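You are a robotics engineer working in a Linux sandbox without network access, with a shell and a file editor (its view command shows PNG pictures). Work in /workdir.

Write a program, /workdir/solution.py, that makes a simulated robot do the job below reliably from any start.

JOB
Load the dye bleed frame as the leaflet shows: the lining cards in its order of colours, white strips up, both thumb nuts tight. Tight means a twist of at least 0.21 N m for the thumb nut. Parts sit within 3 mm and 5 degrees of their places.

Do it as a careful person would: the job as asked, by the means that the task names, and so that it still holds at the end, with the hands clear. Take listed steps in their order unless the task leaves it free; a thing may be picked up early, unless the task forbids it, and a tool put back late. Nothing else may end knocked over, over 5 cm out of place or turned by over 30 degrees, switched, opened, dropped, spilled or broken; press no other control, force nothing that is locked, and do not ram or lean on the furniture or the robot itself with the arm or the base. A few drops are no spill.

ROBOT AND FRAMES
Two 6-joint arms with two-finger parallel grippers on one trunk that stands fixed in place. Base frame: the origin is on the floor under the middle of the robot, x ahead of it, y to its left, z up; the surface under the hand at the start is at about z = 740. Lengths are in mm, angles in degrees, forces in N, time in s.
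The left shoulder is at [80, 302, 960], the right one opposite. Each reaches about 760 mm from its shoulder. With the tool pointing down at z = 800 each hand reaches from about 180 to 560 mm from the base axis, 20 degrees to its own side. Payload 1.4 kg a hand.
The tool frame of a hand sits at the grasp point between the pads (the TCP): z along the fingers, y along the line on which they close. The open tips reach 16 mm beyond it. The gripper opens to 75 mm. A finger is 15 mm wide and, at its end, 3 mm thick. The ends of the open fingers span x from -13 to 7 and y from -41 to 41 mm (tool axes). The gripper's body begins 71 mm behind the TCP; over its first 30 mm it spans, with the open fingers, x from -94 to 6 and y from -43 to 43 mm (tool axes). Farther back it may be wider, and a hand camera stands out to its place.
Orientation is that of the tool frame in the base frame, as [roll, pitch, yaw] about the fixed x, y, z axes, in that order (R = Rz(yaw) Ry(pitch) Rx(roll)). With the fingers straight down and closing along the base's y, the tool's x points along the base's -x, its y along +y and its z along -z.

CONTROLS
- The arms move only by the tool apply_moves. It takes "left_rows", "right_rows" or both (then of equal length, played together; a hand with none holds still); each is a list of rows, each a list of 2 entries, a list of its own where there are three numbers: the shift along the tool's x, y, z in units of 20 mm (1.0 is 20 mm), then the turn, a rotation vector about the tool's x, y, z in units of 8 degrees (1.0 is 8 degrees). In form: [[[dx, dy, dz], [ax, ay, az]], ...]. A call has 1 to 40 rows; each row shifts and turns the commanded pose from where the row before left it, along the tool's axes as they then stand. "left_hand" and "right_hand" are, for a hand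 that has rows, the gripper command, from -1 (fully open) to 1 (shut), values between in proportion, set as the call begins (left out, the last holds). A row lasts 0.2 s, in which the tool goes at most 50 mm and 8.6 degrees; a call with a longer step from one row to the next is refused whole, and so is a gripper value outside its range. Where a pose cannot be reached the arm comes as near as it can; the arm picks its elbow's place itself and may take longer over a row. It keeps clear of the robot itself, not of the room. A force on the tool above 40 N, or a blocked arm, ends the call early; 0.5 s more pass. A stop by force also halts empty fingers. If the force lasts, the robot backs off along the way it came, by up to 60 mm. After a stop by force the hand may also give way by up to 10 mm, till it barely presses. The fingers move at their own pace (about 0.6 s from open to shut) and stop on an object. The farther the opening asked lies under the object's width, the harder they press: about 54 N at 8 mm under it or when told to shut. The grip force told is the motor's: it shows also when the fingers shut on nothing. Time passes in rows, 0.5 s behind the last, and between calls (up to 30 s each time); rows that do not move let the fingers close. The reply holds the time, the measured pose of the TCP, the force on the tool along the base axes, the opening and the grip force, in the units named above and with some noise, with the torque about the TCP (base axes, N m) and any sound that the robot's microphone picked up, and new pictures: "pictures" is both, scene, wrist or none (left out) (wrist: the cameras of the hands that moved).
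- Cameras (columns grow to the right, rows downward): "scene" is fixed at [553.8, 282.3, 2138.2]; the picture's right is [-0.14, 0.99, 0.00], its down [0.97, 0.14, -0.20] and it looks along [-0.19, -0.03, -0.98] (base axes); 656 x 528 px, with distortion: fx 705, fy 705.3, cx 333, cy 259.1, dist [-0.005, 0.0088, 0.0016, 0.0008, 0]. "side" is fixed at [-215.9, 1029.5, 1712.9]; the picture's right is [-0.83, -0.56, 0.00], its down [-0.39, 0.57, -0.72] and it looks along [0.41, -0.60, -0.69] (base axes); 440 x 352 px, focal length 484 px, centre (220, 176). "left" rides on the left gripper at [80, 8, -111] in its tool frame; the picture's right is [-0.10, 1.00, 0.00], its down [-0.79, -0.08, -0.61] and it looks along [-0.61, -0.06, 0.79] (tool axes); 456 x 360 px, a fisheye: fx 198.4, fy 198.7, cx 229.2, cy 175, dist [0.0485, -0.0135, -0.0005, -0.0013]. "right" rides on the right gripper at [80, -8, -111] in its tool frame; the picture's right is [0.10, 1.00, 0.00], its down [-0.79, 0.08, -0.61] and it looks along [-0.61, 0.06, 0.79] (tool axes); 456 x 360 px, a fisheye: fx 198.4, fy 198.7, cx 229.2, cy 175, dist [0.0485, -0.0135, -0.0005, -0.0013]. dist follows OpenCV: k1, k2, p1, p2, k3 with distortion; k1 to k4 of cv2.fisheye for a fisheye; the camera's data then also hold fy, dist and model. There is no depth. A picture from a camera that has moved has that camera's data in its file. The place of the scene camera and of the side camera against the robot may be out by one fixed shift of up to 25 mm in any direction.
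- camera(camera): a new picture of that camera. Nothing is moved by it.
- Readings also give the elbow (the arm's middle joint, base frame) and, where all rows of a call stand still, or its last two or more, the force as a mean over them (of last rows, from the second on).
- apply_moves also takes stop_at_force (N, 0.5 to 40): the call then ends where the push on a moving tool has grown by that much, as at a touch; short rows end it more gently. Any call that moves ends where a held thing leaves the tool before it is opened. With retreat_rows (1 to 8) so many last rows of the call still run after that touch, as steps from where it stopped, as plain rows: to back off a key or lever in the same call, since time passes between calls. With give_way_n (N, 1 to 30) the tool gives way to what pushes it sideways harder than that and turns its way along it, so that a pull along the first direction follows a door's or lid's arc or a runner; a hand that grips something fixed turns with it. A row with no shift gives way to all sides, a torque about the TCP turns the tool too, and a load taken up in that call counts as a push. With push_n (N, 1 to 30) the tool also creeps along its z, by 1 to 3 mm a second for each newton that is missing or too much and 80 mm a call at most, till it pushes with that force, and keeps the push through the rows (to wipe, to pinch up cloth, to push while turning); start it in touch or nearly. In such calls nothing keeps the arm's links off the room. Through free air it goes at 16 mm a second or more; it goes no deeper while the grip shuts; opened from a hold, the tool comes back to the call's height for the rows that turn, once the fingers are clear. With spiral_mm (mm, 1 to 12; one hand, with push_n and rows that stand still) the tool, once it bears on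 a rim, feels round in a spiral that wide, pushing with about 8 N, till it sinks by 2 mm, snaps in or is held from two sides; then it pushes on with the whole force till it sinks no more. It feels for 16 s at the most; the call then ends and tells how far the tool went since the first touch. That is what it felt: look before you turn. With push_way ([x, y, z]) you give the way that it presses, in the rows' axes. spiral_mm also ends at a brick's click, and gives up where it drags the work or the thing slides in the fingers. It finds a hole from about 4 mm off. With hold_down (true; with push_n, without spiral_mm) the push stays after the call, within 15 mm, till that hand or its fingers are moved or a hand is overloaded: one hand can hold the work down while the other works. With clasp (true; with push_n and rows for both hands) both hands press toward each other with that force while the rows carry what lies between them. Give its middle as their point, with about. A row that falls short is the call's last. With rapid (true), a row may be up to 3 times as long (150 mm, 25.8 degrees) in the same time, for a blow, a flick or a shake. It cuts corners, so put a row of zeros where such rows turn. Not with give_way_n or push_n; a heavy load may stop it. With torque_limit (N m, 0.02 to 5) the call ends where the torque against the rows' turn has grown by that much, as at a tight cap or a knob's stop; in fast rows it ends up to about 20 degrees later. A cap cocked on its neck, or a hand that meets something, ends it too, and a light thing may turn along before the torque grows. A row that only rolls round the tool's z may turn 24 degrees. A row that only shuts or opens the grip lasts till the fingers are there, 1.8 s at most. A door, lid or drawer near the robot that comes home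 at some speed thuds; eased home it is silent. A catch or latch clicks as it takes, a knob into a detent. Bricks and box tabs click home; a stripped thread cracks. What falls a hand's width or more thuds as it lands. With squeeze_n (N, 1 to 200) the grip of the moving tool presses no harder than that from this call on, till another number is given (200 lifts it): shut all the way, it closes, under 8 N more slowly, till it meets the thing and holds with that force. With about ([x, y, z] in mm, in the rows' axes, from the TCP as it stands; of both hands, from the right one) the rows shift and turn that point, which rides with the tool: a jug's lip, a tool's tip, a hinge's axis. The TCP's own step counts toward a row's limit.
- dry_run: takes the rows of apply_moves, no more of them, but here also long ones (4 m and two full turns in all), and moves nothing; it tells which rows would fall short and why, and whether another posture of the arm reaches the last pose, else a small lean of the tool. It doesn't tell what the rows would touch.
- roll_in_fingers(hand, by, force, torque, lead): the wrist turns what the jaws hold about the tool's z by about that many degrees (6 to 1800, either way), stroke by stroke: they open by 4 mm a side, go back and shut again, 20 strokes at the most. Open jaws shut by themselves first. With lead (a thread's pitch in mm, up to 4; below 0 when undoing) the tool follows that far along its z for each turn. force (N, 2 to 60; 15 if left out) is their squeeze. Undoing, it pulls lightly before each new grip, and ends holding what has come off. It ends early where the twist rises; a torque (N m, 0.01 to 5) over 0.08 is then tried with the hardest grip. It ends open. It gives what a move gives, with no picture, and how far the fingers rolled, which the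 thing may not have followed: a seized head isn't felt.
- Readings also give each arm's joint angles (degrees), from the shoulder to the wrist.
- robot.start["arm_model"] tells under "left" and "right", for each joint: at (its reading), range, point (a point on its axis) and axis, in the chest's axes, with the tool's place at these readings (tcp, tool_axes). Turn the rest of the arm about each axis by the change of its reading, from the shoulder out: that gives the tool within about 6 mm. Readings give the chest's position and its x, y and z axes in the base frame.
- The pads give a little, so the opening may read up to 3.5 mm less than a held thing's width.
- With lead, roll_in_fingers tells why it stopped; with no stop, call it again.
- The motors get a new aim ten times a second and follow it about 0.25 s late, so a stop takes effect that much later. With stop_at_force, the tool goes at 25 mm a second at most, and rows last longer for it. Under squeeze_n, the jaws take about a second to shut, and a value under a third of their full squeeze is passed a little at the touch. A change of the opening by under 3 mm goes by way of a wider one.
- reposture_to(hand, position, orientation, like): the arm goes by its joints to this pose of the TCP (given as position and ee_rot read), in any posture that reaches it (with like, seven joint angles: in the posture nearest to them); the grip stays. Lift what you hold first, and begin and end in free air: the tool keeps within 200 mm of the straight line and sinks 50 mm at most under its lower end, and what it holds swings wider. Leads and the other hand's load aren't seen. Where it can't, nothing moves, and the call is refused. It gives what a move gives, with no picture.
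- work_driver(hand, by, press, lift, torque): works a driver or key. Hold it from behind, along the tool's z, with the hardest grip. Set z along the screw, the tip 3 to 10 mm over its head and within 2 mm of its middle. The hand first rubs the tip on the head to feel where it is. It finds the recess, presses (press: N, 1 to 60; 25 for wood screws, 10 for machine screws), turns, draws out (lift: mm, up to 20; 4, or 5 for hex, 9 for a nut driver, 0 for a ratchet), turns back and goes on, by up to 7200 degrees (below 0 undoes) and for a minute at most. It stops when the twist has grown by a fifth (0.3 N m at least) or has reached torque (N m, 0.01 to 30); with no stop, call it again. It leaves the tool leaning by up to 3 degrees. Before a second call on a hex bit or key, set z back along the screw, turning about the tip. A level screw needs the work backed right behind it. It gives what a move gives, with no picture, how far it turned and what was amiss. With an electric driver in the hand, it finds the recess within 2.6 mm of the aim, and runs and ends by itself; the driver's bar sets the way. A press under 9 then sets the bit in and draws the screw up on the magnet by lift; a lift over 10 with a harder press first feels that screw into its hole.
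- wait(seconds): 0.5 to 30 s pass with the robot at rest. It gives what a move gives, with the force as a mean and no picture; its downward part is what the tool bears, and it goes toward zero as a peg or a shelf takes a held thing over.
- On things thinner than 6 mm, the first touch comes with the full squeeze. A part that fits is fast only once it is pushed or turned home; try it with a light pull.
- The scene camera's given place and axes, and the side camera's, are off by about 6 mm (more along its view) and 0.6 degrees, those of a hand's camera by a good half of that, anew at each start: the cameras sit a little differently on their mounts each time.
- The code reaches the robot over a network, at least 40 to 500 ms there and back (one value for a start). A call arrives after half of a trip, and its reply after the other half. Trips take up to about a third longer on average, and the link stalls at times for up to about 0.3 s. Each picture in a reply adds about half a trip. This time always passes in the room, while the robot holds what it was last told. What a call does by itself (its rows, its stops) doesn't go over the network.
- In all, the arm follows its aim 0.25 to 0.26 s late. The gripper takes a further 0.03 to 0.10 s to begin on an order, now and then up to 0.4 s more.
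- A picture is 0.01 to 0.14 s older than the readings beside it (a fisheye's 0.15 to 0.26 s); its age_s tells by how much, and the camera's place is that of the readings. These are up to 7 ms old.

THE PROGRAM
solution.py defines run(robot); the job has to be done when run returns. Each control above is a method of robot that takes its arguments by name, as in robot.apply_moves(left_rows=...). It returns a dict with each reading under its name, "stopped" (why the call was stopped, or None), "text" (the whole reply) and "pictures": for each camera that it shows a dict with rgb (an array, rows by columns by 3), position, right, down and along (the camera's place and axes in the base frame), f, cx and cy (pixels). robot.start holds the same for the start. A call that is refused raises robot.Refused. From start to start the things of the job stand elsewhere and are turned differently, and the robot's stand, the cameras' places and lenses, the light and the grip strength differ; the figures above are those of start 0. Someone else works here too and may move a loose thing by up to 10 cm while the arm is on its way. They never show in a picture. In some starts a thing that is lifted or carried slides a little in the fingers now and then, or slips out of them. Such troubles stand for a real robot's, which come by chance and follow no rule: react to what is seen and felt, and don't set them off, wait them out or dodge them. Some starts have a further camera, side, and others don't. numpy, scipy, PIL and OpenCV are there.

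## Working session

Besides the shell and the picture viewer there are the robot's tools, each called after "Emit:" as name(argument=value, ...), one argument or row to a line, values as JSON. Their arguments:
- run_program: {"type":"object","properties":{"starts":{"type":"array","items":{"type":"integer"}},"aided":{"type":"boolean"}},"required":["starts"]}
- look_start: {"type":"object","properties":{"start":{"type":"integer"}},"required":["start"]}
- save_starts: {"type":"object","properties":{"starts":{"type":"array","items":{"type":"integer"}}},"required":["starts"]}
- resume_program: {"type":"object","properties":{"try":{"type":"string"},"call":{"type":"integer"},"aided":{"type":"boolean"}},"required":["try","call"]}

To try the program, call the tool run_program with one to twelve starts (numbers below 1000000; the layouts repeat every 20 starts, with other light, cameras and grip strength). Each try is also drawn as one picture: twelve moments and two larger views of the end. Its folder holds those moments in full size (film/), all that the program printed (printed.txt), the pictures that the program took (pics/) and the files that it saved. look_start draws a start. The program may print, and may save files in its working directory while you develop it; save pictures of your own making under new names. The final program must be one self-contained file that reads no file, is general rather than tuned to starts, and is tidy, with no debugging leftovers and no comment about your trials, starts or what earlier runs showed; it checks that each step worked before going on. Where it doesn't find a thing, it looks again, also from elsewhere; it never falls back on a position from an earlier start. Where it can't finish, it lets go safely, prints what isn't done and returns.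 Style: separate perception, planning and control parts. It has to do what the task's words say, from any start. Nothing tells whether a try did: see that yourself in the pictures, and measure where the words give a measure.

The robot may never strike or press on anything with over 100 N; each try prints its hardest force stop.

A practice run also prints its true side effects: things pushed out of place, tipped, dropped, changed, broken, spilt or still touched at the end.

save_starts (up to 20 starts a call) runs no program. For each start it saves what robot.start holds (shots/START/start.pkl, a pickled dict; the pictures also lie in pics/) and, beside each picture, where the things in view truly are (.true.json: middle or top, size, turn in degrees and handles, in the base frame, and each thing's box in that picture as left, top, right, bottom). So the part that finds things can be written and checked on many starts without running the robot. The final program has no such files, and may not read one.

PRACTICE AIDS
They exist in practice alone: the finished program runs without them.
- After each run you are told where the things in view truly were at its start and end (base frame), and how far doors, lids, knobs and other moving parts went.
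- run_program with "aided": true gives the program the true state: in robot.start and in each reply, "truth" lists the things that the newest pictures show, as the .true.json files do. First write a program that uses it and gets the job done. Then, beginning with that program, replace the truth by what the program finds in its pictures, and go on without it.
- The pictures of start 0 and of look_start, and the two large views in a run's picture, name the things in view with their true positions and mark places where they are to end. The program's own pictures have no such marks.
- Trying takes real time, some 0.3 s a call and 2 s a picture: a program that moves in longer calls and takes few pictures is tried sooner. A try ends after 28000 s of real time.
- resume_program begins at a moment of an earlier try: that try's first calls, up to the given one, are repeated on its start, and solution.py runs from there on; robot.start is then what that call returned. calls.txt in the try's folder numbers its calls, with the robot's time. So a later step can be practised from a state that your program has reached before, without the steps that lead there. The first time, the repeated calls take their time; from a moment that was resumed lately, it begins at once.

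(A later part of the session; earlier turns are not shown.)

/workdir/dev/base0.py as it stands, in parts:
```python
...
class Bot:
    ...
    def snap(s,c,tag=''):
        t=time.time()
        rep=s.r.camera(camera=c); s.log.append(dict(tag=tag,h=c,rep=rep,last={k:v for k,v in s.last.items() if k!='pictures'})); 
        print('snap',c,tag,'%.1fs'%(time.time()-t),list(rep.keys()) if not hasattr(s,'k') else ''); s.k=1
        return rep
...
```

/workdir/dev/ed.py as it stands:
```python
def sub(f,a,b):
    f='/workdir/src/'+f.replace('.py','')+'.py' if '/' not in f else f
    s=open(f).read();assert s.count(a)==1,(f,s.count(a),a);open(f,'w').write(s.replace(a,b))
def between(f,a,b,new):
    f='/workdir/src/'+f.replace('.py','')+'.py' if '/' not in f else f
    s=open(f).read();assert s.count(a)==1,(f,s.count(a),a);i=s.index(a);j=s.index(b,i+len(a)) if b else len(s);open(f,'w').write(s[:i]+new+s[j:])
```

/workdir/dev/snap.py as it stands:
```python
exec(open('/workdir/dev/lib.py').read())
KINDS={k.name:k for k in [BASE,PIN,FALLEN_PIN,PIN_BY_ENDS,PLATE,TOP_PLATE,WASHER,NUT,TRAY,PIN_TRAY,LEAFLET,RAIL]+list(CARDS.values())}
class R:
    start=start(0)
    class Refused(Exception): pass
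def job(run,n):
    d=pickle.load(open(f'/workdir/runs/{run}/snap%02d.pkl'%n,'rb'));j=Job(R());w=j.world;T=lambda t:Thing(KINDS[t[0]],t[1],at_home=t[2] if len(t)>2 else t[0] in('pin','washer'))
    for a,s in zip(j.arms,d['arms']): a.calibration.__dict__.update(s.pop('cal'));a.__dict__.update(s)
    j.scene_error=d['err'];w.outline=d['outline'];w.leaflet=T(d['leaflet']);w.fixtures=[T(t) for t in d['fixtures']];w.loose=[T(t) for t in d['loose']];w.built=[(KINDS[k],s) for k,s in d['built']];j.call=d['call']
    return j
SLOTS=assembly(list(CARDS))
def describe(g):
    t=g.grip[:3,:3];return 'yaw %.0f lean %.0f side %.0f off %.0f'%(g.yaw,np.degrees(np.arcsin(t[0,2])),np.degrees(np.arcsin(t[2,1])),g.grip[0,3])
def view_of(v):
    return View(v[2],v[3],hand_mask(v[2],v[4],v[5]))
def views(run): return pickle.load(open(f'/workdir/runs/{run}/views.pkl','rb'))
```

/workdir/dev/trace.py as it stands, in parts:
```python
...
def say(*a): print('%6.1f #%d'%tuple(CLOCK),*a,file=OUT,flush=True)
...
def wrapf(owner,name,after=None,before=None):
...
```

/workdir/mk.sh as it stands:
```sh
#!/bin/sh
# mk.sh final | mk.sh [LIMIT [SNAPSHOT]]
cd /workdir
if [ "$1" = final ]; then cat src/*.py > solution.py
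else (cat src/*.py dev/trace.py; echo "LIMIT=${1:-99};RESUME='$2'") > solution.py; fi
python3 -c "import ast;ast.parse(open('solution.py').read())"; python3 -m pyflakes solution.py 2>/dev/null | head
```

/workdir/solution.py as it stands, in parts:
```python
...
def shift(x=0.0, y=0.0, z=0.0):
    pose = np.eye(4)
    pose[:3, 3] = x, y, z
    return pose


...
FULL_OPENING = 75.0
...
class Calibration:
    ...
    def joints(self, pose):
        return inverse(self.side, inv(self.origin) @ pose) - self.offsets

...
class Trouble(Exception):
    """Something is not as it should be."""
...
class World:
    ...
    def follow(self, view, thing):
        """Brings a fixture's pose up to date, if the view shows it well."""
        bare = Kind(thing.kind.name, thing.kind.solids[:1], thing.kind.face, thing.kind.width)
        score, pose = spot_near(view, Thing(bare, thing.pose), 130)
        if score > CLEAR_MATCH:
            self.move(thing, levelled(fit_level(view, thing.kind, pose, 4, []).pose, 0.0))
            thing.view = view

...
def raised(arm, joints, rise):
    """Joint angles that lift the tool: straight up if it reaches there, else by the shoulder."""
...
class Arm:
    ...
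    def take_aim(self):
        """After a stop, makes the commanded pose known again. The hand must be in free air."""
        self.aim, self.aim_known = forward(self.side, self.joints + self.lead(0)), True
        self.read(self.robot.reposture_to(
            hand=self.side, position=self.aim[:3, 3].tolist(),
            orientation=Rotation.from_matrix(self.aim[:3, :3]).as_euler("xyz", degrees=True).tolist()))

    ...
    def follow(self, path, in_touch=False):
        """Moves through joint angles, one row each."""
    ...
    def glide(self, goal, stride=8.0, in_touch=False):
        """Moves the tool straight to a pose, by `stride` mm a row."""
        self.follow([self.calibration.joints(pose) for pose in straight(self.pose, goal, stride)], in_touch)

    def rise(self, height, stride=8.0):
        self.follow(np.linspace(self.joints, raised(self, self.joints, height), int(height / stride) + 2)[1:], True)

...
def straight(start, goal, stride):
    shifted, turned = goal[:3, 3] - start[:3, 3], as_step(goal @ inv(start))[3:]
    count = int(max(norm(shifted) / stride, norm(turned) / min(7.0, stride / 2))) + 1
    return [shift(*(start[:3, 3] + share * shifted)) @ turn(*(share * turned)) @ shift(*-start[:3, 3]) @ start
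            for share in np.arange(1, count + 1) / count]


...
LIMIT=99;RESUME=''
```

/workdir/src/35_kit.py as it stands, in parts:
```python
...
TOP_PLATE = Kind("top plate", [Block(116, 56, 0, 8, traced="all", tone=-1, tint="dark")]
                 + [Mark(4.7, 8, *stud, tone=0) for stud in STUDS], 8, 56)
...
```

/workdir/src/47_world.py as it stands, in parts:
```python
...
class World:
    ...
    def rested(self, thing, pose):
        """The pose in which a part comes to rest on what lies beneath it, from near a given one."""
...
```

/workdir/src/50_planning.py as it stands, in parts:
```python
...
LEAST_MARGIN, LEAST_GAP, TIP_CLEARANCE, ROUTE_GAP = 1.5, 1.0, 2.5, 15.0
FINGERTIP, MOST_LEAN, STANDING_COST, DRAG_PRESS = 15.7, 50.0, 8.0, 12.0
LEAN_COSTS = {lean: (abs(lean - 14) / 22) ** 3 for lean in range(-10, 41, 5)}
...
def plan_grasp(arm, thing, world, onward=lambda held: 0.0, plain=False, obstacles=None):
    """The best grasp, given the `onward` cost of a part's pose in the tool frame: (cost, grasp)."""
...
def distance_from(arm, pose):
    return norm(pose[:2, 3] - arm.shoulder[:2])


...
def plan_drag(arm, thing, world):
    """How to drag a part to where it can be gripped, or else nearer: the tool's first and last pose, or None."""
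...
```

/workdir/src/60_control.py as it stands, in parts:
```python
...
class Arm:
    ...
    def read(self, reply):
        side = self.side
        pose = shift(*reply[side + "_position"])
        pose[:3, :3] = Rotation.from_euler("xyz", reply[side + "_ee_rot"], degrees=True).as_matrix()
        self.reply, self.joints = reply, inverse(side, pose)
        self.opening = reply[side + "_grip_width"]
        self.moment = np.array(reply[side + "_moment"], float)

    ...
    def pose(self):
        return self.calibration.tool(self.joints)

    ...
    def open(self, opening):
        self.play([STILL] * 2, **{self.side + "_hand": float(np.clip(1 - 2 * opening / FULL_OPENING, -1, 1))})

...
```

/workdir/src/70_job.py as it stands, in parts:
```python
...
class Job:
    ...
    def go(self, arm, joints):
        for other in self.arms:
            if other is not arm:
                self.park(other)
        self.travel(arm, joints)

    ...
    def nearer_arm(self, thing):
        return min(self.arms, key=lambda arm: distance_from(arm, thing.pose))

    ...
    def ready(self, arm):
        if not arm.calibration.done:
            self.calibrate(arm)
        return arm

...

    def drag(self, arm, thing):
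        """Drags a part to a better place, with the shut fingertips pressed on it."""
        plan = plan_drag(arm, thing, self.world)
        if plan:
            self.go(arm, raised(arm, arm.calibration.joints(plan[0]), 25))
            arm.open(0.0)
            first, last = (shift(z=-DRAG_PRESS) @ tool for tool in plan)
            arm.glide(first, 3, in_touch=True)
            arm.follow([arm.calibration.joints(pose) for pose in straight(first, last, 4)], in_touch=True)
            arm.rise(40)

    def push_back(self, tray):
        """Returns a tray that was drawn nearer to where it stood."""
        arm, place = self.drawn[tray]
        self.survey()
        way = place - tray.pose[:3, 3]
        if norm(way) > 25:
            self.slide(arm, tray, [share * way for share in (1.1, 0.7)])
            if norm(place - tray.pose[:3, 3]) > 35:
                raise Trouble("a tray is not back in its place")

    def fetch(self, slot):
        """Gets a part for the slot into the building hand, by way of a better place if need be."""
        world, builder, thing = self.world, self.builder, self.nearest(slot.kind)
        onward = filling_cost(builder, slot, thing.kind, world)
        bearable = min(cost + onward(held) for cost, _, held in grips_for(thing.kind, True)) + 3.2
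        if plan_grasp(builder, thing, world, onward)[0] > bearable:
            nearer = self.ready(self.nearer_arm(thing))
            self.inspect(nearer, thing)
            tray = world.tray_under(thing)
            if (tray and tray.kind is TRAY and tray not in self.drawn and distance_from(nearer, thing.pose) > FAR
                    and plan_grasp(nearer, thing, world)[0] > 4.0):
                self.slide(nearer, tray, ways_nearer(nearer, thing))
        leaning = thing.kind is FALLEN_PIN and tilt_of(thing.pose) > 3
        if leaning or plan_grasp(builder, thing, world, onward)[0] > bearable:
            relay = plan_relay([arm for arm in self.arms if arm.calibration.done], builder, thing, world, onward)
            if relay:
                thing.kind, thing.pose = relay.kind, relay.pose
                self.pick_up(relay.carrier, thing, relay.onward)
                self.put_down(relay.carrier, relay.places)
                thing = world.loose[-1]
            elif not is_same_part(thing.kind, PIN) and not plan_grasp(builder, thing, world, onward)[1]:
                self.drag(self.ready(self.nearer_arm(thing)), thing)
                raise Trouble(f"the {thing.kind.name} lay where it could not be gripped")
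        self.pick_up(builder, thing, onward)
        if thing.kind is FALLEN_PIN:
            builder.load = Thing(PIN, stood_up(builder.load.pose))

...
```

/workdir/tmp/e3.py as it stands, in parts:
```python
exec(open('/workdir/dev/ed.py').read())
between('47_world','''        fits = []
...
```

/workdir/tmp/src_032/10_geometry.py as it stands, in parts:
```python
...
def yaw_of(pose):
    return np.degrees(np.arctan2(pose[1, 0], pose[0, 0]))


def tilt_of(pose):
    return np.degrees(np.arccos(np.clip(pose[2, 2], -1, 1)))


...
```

```bash
cd /workdir && cat > dev/drag1.py <<'EOF'
exec(open('/workdir/dev/snap.py').read())
V,F=views('032_start6014');j=job('032_start6014',13);w=j.world
f=[x for x in F if x[0]==294][0]
t=[t for t in w.loose if t.kind is TOP_PLATE][0];t.pose=w.rested(t,f[5]);print(t.pose[:3,3],yaw_of(t.pose),tilt_of(t.pose),[(x.kind.name,x.pose[:2,3],yaw_of(x.pose)) for x in w.fixtures])
for a in j.arms:
    t0=time.time();print(a.side,plan_grasp(a,t,w)[0],distance_from(a,t.pose))
    p=plan_drag(a,t,w);print(p and [(x[:3,3],180-tilt_of(x)) for x in p],time.time()-t0)
EOF
python3 dev/drag1.py
```

```text
[569.17  34.13 746.52] 91.24499054360962 14.620873988631697 [('tray', array([430.47, -31.99]), np.float64(91.04548324441501)), ('tray', array([415.45, 565.87]), np.float64(80.86774342473889)), ('pin tray', array([337.41, 243.49]), np.float64(-89.05514155558822)), ('base', array([469.13, 314.1 ]), np.float64(100.39441572906))]
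left inf 574.4020538206809
[(array([565.3 ,  37.23, 768.49]), np.float64(25.0)), (array([566.5 , 194.68, 763.46]), np.float64(10.000000000000028))] 0.26433825492858887
right inf 609.0084043787504
[(array([564.61,  29.88, 767.86]), np.float64(30.0)), (array([ 567.42, -127.14,  769.7 ]), np.float64(14.999999999999972))] 0.21900272369384766
```

```bash
cd /workdir && cat > tmp/e4.py <<'EOF'
exec(open('/workdir/dev/ed.py').read())
between('70_job','    def drag(self, arm, thing):','    def push_back(','''    def drag(self, arm, thing):
        """Drags a part to a better place if there is one, with the shut fingertips pressed on it."""
        plan = plan_drag(arm, thing, self.world)
        if plan:
            self.go(arm, raised(arm, arm.calibration.joints(plan[0]), 25))
            arm.open(0.0)
            first, last = (shift(z=-DRAG_PRESS) @ tool for tool in plan)
            arm.glide(first, 3, in_touch=True)
            arm.follow([arm.calibration.joints(pose) for pose in straight(first, last, 4)], in_touch=True)
            arm.rise(40)
            arm.open(FULL_OPENING)
            raise Trouble(f"the {thing.kind.name} had to be dragged, and must be found again")

''')
sub('70_job','''                self.drag(self.ready(self.nearer_arm(thing)), thing)
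                raise Trouble(f"the {thing.kind.name} lay where it could not be gripped")
''','''                self.drag(self.nearer_arm(thing), thing)
''')
EOF
python3 tmp/e4.py && python3 dev/lint.py
cat > dev/dragt.py <<'EOF'

# ---- harness: resume with the top plate at the reach limit
RESUME='/workdir/runs/032_start6014/snap13.pkl';LIMIT=14
_restore=restore
def restore(j,path):
    _restore(j,path);j.scene=None;j.world.loose=[t for t in j.world.loose if t.kind is not TOP_PLATE]
    for a in j.arms: a.take_aim()
wrapf(Arm,'follow',lambda r,a,p,in_touch=False:in_touch and say('     follow',a.pose[:3,3],a.force))
EOF
cat >> dev/trace.py <<'EOF'
wrapf(G,'plan_drag',lambda r,a,t,w:say('DRAG',a.side,t.kind.name,r and [x[:3,3] for x in r]))
EOF
./mk.sh 99; cat dev/dragt.py >> solution.py; sed -n '/def fetch/,/def nearest/p' src/70_job.py
```

```text
undefined set()
unused set()
unknown attrs set()
unread attrs set()
long [] lines 2576
    def fetch(self, slot):
        """Gets a part for the slot into the building hand, by way of a better place if need be."""
        world, builder, thing = self.world, self.builder, self.nearest(slot.kind)
        onward = filling_cost(builder, slot, thing.kind, world)
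        bearable = min(cost + onward(held) for cost, _, held in grips_for(thing.kind, True)) + 3.2
        if plan_grasp(builder, thing, world, onward)[0] > bearable:
            nearer = self.ready(self.nearer_arm(thing))
            self.inspect(nearer, thing)
            tray = world.tray_under(thing)
            if (tray and tray.kind is TRAY and tray not in self.drawn and distance_from(nearer, thing.pose) > FAR
                    and plan_grasp(nearer, thing, world)[0] > 4.0):
                self.slide(nearer, tray, ways_nearer(nearer, thing))
        leaning = thing.kind is FALLEN_PIN and tilt_of(thing.pose) > 3
        if leaning or plan_grasp(builder, thing, world, onward)[0] > bearable:
            relay = plan_relay([arm for arm in self.arms if arm.calibration.done], builder, thing, world, onward)
            if relay:
                thing.kind, thing.pose = relay.kind, relay.pose
                self.pick_up(relay.carrier, thing, relay.onward)
                self.put_down(relay.carrier, relay.places)
                thing = world.loose[-1]
            elif not is_same_part(thing.kind, PIN) and not plan_grasp(builder, thing, world, onward)[1]:
                self.drag(self.nearer_arm(thing), thing)
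        self.pick_up(builder, thing, onward)
        if thing.kind is FALLEN_PIN:
            builder.load = Thing(PIN, stood_up(builder.load.pose))

    def nearest(self, kind):
```

Emit:
resume_program(
  try="032_start6014",
  call=504,
)

```text
start 6014: the program ran to its end; ended at 1843 s after 491 calls; force stops 0; side effects: none; picture: runs/037_start6014/film.png
truly, at the start (base frame, mm): frame base middle [452.0, 313.0, 783.0], turned 100.0 degrees; red lining card middle [417.0, -81.0, 753.0], turned -89.0 degrees; acrylic plate middle [289.0, 525.0, 755.0], turned -99.0 degrees; green lining card middle [314.0, 27.0, 753.0], turned -89.0 degrees; acrylic plate middle [306.0, 634.0, 755.0], turned -99.0 degrees; yellow lining card middle [414.0, 29.0, 753.0], turned -89.0 degrees; acrylic plate middle [388.0, 510.0, 755.0], turned -99.0 degrees; acrylic plate middle [487.0, 494.0, 755.0], turned -99.0 degrees; purple lining card middle [317.0, -83.0, 753.0], turned -89.0 degrees; guide pin middle [341.0, 315.0, 774.0], turned -89.0 degrees; guide pin middle [342.0, 271.0, 774.0], turned -89.0 degrees; guide pin middle [343.0, 227.0, 774.0], turned -89.0 degrees; acrylic plate middle [405.0, 618.0, 755.0], turned -99.0 degrees; guide pin middle [344.0, 183.0, 774.0], turned -89.0 degrees; brass washer middle [295.0, 278.0, 753.0], turned -89.0 degrees; brass washer middle [296.0, 218.0, 753.0], turned -89.0 degrees
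truly, at the end (base frame, mm): frame base middle [452.0, 314.0, 783.0], turned 100.0 degrees; red lining card middle [451.0, 314.0, 765.0], turned -80.0 degrees; acrylic plate middle [451.0, 314.0, 761.0], turned 100.0 degrees; green lining card middle [451.0, 314.0, 774.0], turned -80.0 degrees; acrylic plate middle [454.0, 314.0, 779.0], turned 100.0 degrees; yellow lining card middle [454.0, 315.0, 783.0], turned -80.0 degrees; acrylic plate middle [450.0, 313.0, 770.0], turned 100.0 degrees; acrylic plate middle [450.0, 313.0, 797.0], turned 100.0 degrees; purple lining card middle [451.0, 314.0, 792.0], turned -80.0 degrees; guide pin middle [412.0, 334.0, 774.0], turned 145.0 degrees; guide pin middle [483.0, 346.0, 774.0], turned 179.0 degrees; guide pin middle [421.0, 281.0, 774.0], turned -23.0 degrees; acrylic plate middle [454.0, 314.0, 788.0], turned 100.0 degrees; guide pin middle [492.0, 293.0, 774.0], turned -91.0 degrees; brass washer middle [444.0, 355.0, 809.0], turned -19.0 degrees; brass washer middle [459.0, 271.0, 809.0], turned -170.0 degrees
Trouble: the top plate had to be dragged, and must be found again.
Trouble: the top plate had to be dragged, and must be found again.
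The frame is loaded and both thumb nuts are tight.
```

```bash
cd /workdir; grep -n "DRAG\|follow\|TROUBLE\|pick\|survey\|PUT\|FILL \|FORCE" runs/037_start6014/out.txt | cut -c1-200 | awk 'NR<=48'
```

```text
1: 880.1 #489 survey [('tray', 430, -27, 0), ('tray', 412, 568, 0), ('pin t', 335, 247, 0), ('base', 467, 314, 0), ('washe', 309, 276, 12), ('washe', 311, 216, 12), ('top p', 571, 37, 6), ('thumb', 56
2: 880.1 #490 === FILL 13 top plate
4: 890.2 #492 DRAG left top plate [array([566.31,  37.03, 768.24]), array([567.59, 194.49, 763.46])]
5: 898.2 #495      follow [573.35  33.77 773.19] [-3.8  1.3  4.3]
6: 907.0 #496      follow [576.06 184.01 763.09] [-3.8  0.3  2.3]
7: 909.0 #497      follow [576.58 183.08 802.7 ] [ 3.9 -0.1 -1. ]
8: 910.9 #498 !!! TROUBLE the top plate had to be dragged, and must be found again
9: 913.1 #499      follow [588.56 178.81 852.46] [ 3.3 -1.1 -0.8]
10: 918.7 #500 survey [('tray', 430, -27, 0), ('tray', 416, 567, 0), ('pin t', 335, 247, 0), ('base', 467, 314, 0), ('washe', 309, 276, 12), ('washe', 311, 216, 12), ('top p', 576, 139, 0), ('thumb', 
11: 918.7 #501 === FILL 13 top plate
14: 928.6 #503 DRAG left top plate [array([572.44, 138.19, 765.16]), array([465.48, 182.6 , 763.7 ])]
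15: 937.2 #506      follow [572.73 138.59 766.85] [-4.3  2.   5.6]
16: 943.8 #507      follow [478.3  176.58 763.55] [ 4.1 -1.7  1.5]
17: 945.8 #508      follow [479.79 175.85 803.41] [-0.6  0.5  0. ]
18: 947.5 #509 !!! TROUBLE the top plate had to be dragged, and must be found again
19: 949.8 #510      follow [480.81 175.35 855.05] [ 0.1 -0.8 -1.3]
20: 954.8 #511 survey [('tray', 430, -27, 0), ('tray', 416, 567, 0), ('pin t', 335, 247, 0), ('base', 467, 314, 0), ('washe', 309, 276, 12), ('washe', 311, 216, 12), ('top p', 511, 166, 0), ('thumb', 
21: 954.8 #512 === FILL 13 top plate
22: 954.8 #512 pick left top plate [511.53 166.09 740.  ]
26: 972.9 #520      follow [511.67 162.64 756.6 ] [-2.   0.8  2. ]
28: 977.5 #522      follow [510.48 163.39 774.43] [-0.1  0.8 -2. ]
45: 996.1 #535      follow [470.62 313.32 841.1 ] [-2.1  0.2  2.5]
46: 997.9 #536      follow [471.02 312.66 841.03] [-0.2  0.8  5.6]
52:1000.8 #538      follow [470.04 312.57 851.19] [ 1.  -0.2 -2. ]
64:1014.0 #548      follow [468.39 313.2  835.07] [-0.6 -0.6 -1.2]
65:1015.2 #549      follow [468.64 312.81 832.26] [ 3.5  0.8 -1.4]
71:1018.4 #551      follow [468.81 313.75 824.21] [ 0.7 -0.6  3.9]
72:1020.0 #552      follow [468.81 313.33 824.18] [-2.5 -0.1  3.1]
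73:1021.6 #553      follow [468.89 313.   824.03] [-1.6 -0.1  3.8]
78:1026.4 #556      follow [472.05 313.55 848.18] [ 1.2  0.1 -1.4]
81:1027.5 #557 === FILL 14 washer
82:1027.5 #557 pick left washer [309.45 276.83 752.  ]
88:1043.7 #566      follow [313.59 277.33 763.11] [-0.3 -0.2  1.6]
90:1048.3 #568      follow [316.66 276.2  788.54] [-0.2  0.  -1.3]
99:1059.2 #574      follow [461.35 356.47 834.39] [-1.3 -0.1  1. ]
100:1060.6 #575      follow [461.72 357.4  830.55] [ 1.9  0.1 -0.5]
106:1063.2 #577      follow [461.47 356.64 825.  ] [-0.2  0.5  0.5]
111:1067.7 #580      follow [462.64 355.58 842.89] [-1.6 -0.2 -1.4]
114:1068.7 #581 === FILL 15 washer
115:1068.7 #581 pick left washer [314.69 218.2  752.  ]
121:1084.9 #591      follow [314.47 214.37 763.93] [-0.9 -0.1  1. ]
123:1089.6 #593      follow [317.05 213.84 787.62] [-1.  -0.5 -1.8]
136:1105.9 #602      follow [476.29 270.98 834.15] [1.6 0.  0.1]
137:1107.3 #603      follow [477.21 270.32 831.76] [2.3 0.2 0. ]
143:1109.9 #605      follow [477.44 269.9  826.94] [ 0.4 -0.6  0.4]
148:1114.1 #608      follow [479.15 270.02 843.2 ] [-0.8  0.  -1.8]
151:1115.2 #609 === FILL 16 thumb nut
152:1115.2 #609 pick left thumb nut [341.04 401.2  740.  ]
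```

View /workdir/runs/037_start6014/film.png

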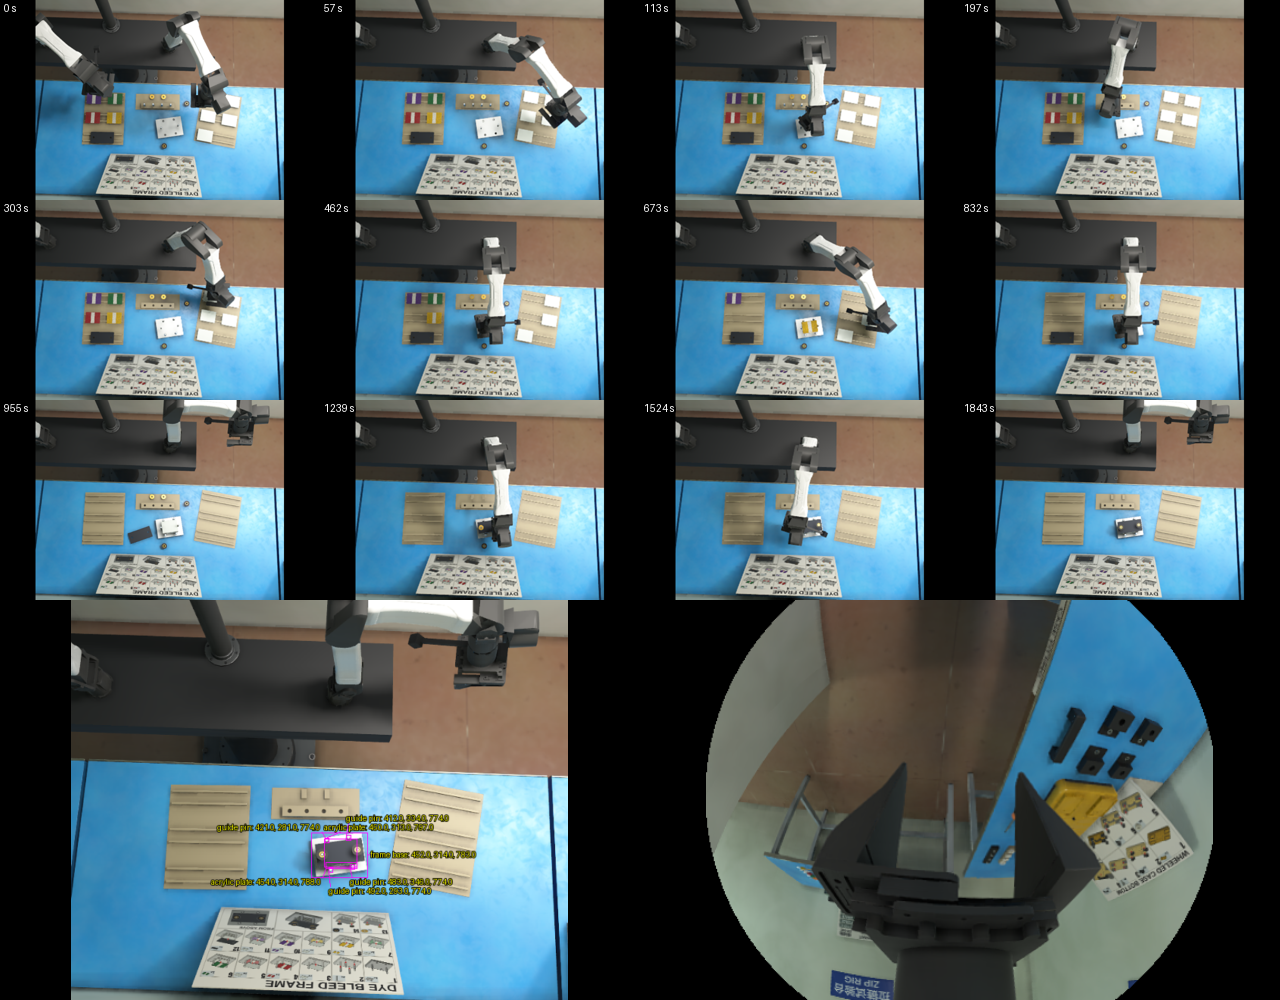

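```bash
cd /workdir && ls runs | grep "^03[0-9]" | tr '\n' ' '; sed -i 's/DRAG_PRESS = 15.7, 50.0, 8.0, 12.0/DRAG_PRESS = 15.7, 50.0, 8.0, 17.0/' src/50_planning.py; ./mk.sh 99; rm -rf tmp/src_038; cp -r src tmp/src_038; df -h /workdir | tail -1
```

```text
030_start5019 031_start5001 032_start6000 032_start6001 032_start6002 032_start6006 032_start6010 032_start6011 032_start6013 032_start6014 032_start6015 032_start6017 032_start6018 032_start6019 037_start6014 /dev/vda        252G   21G   61G  26% /
```

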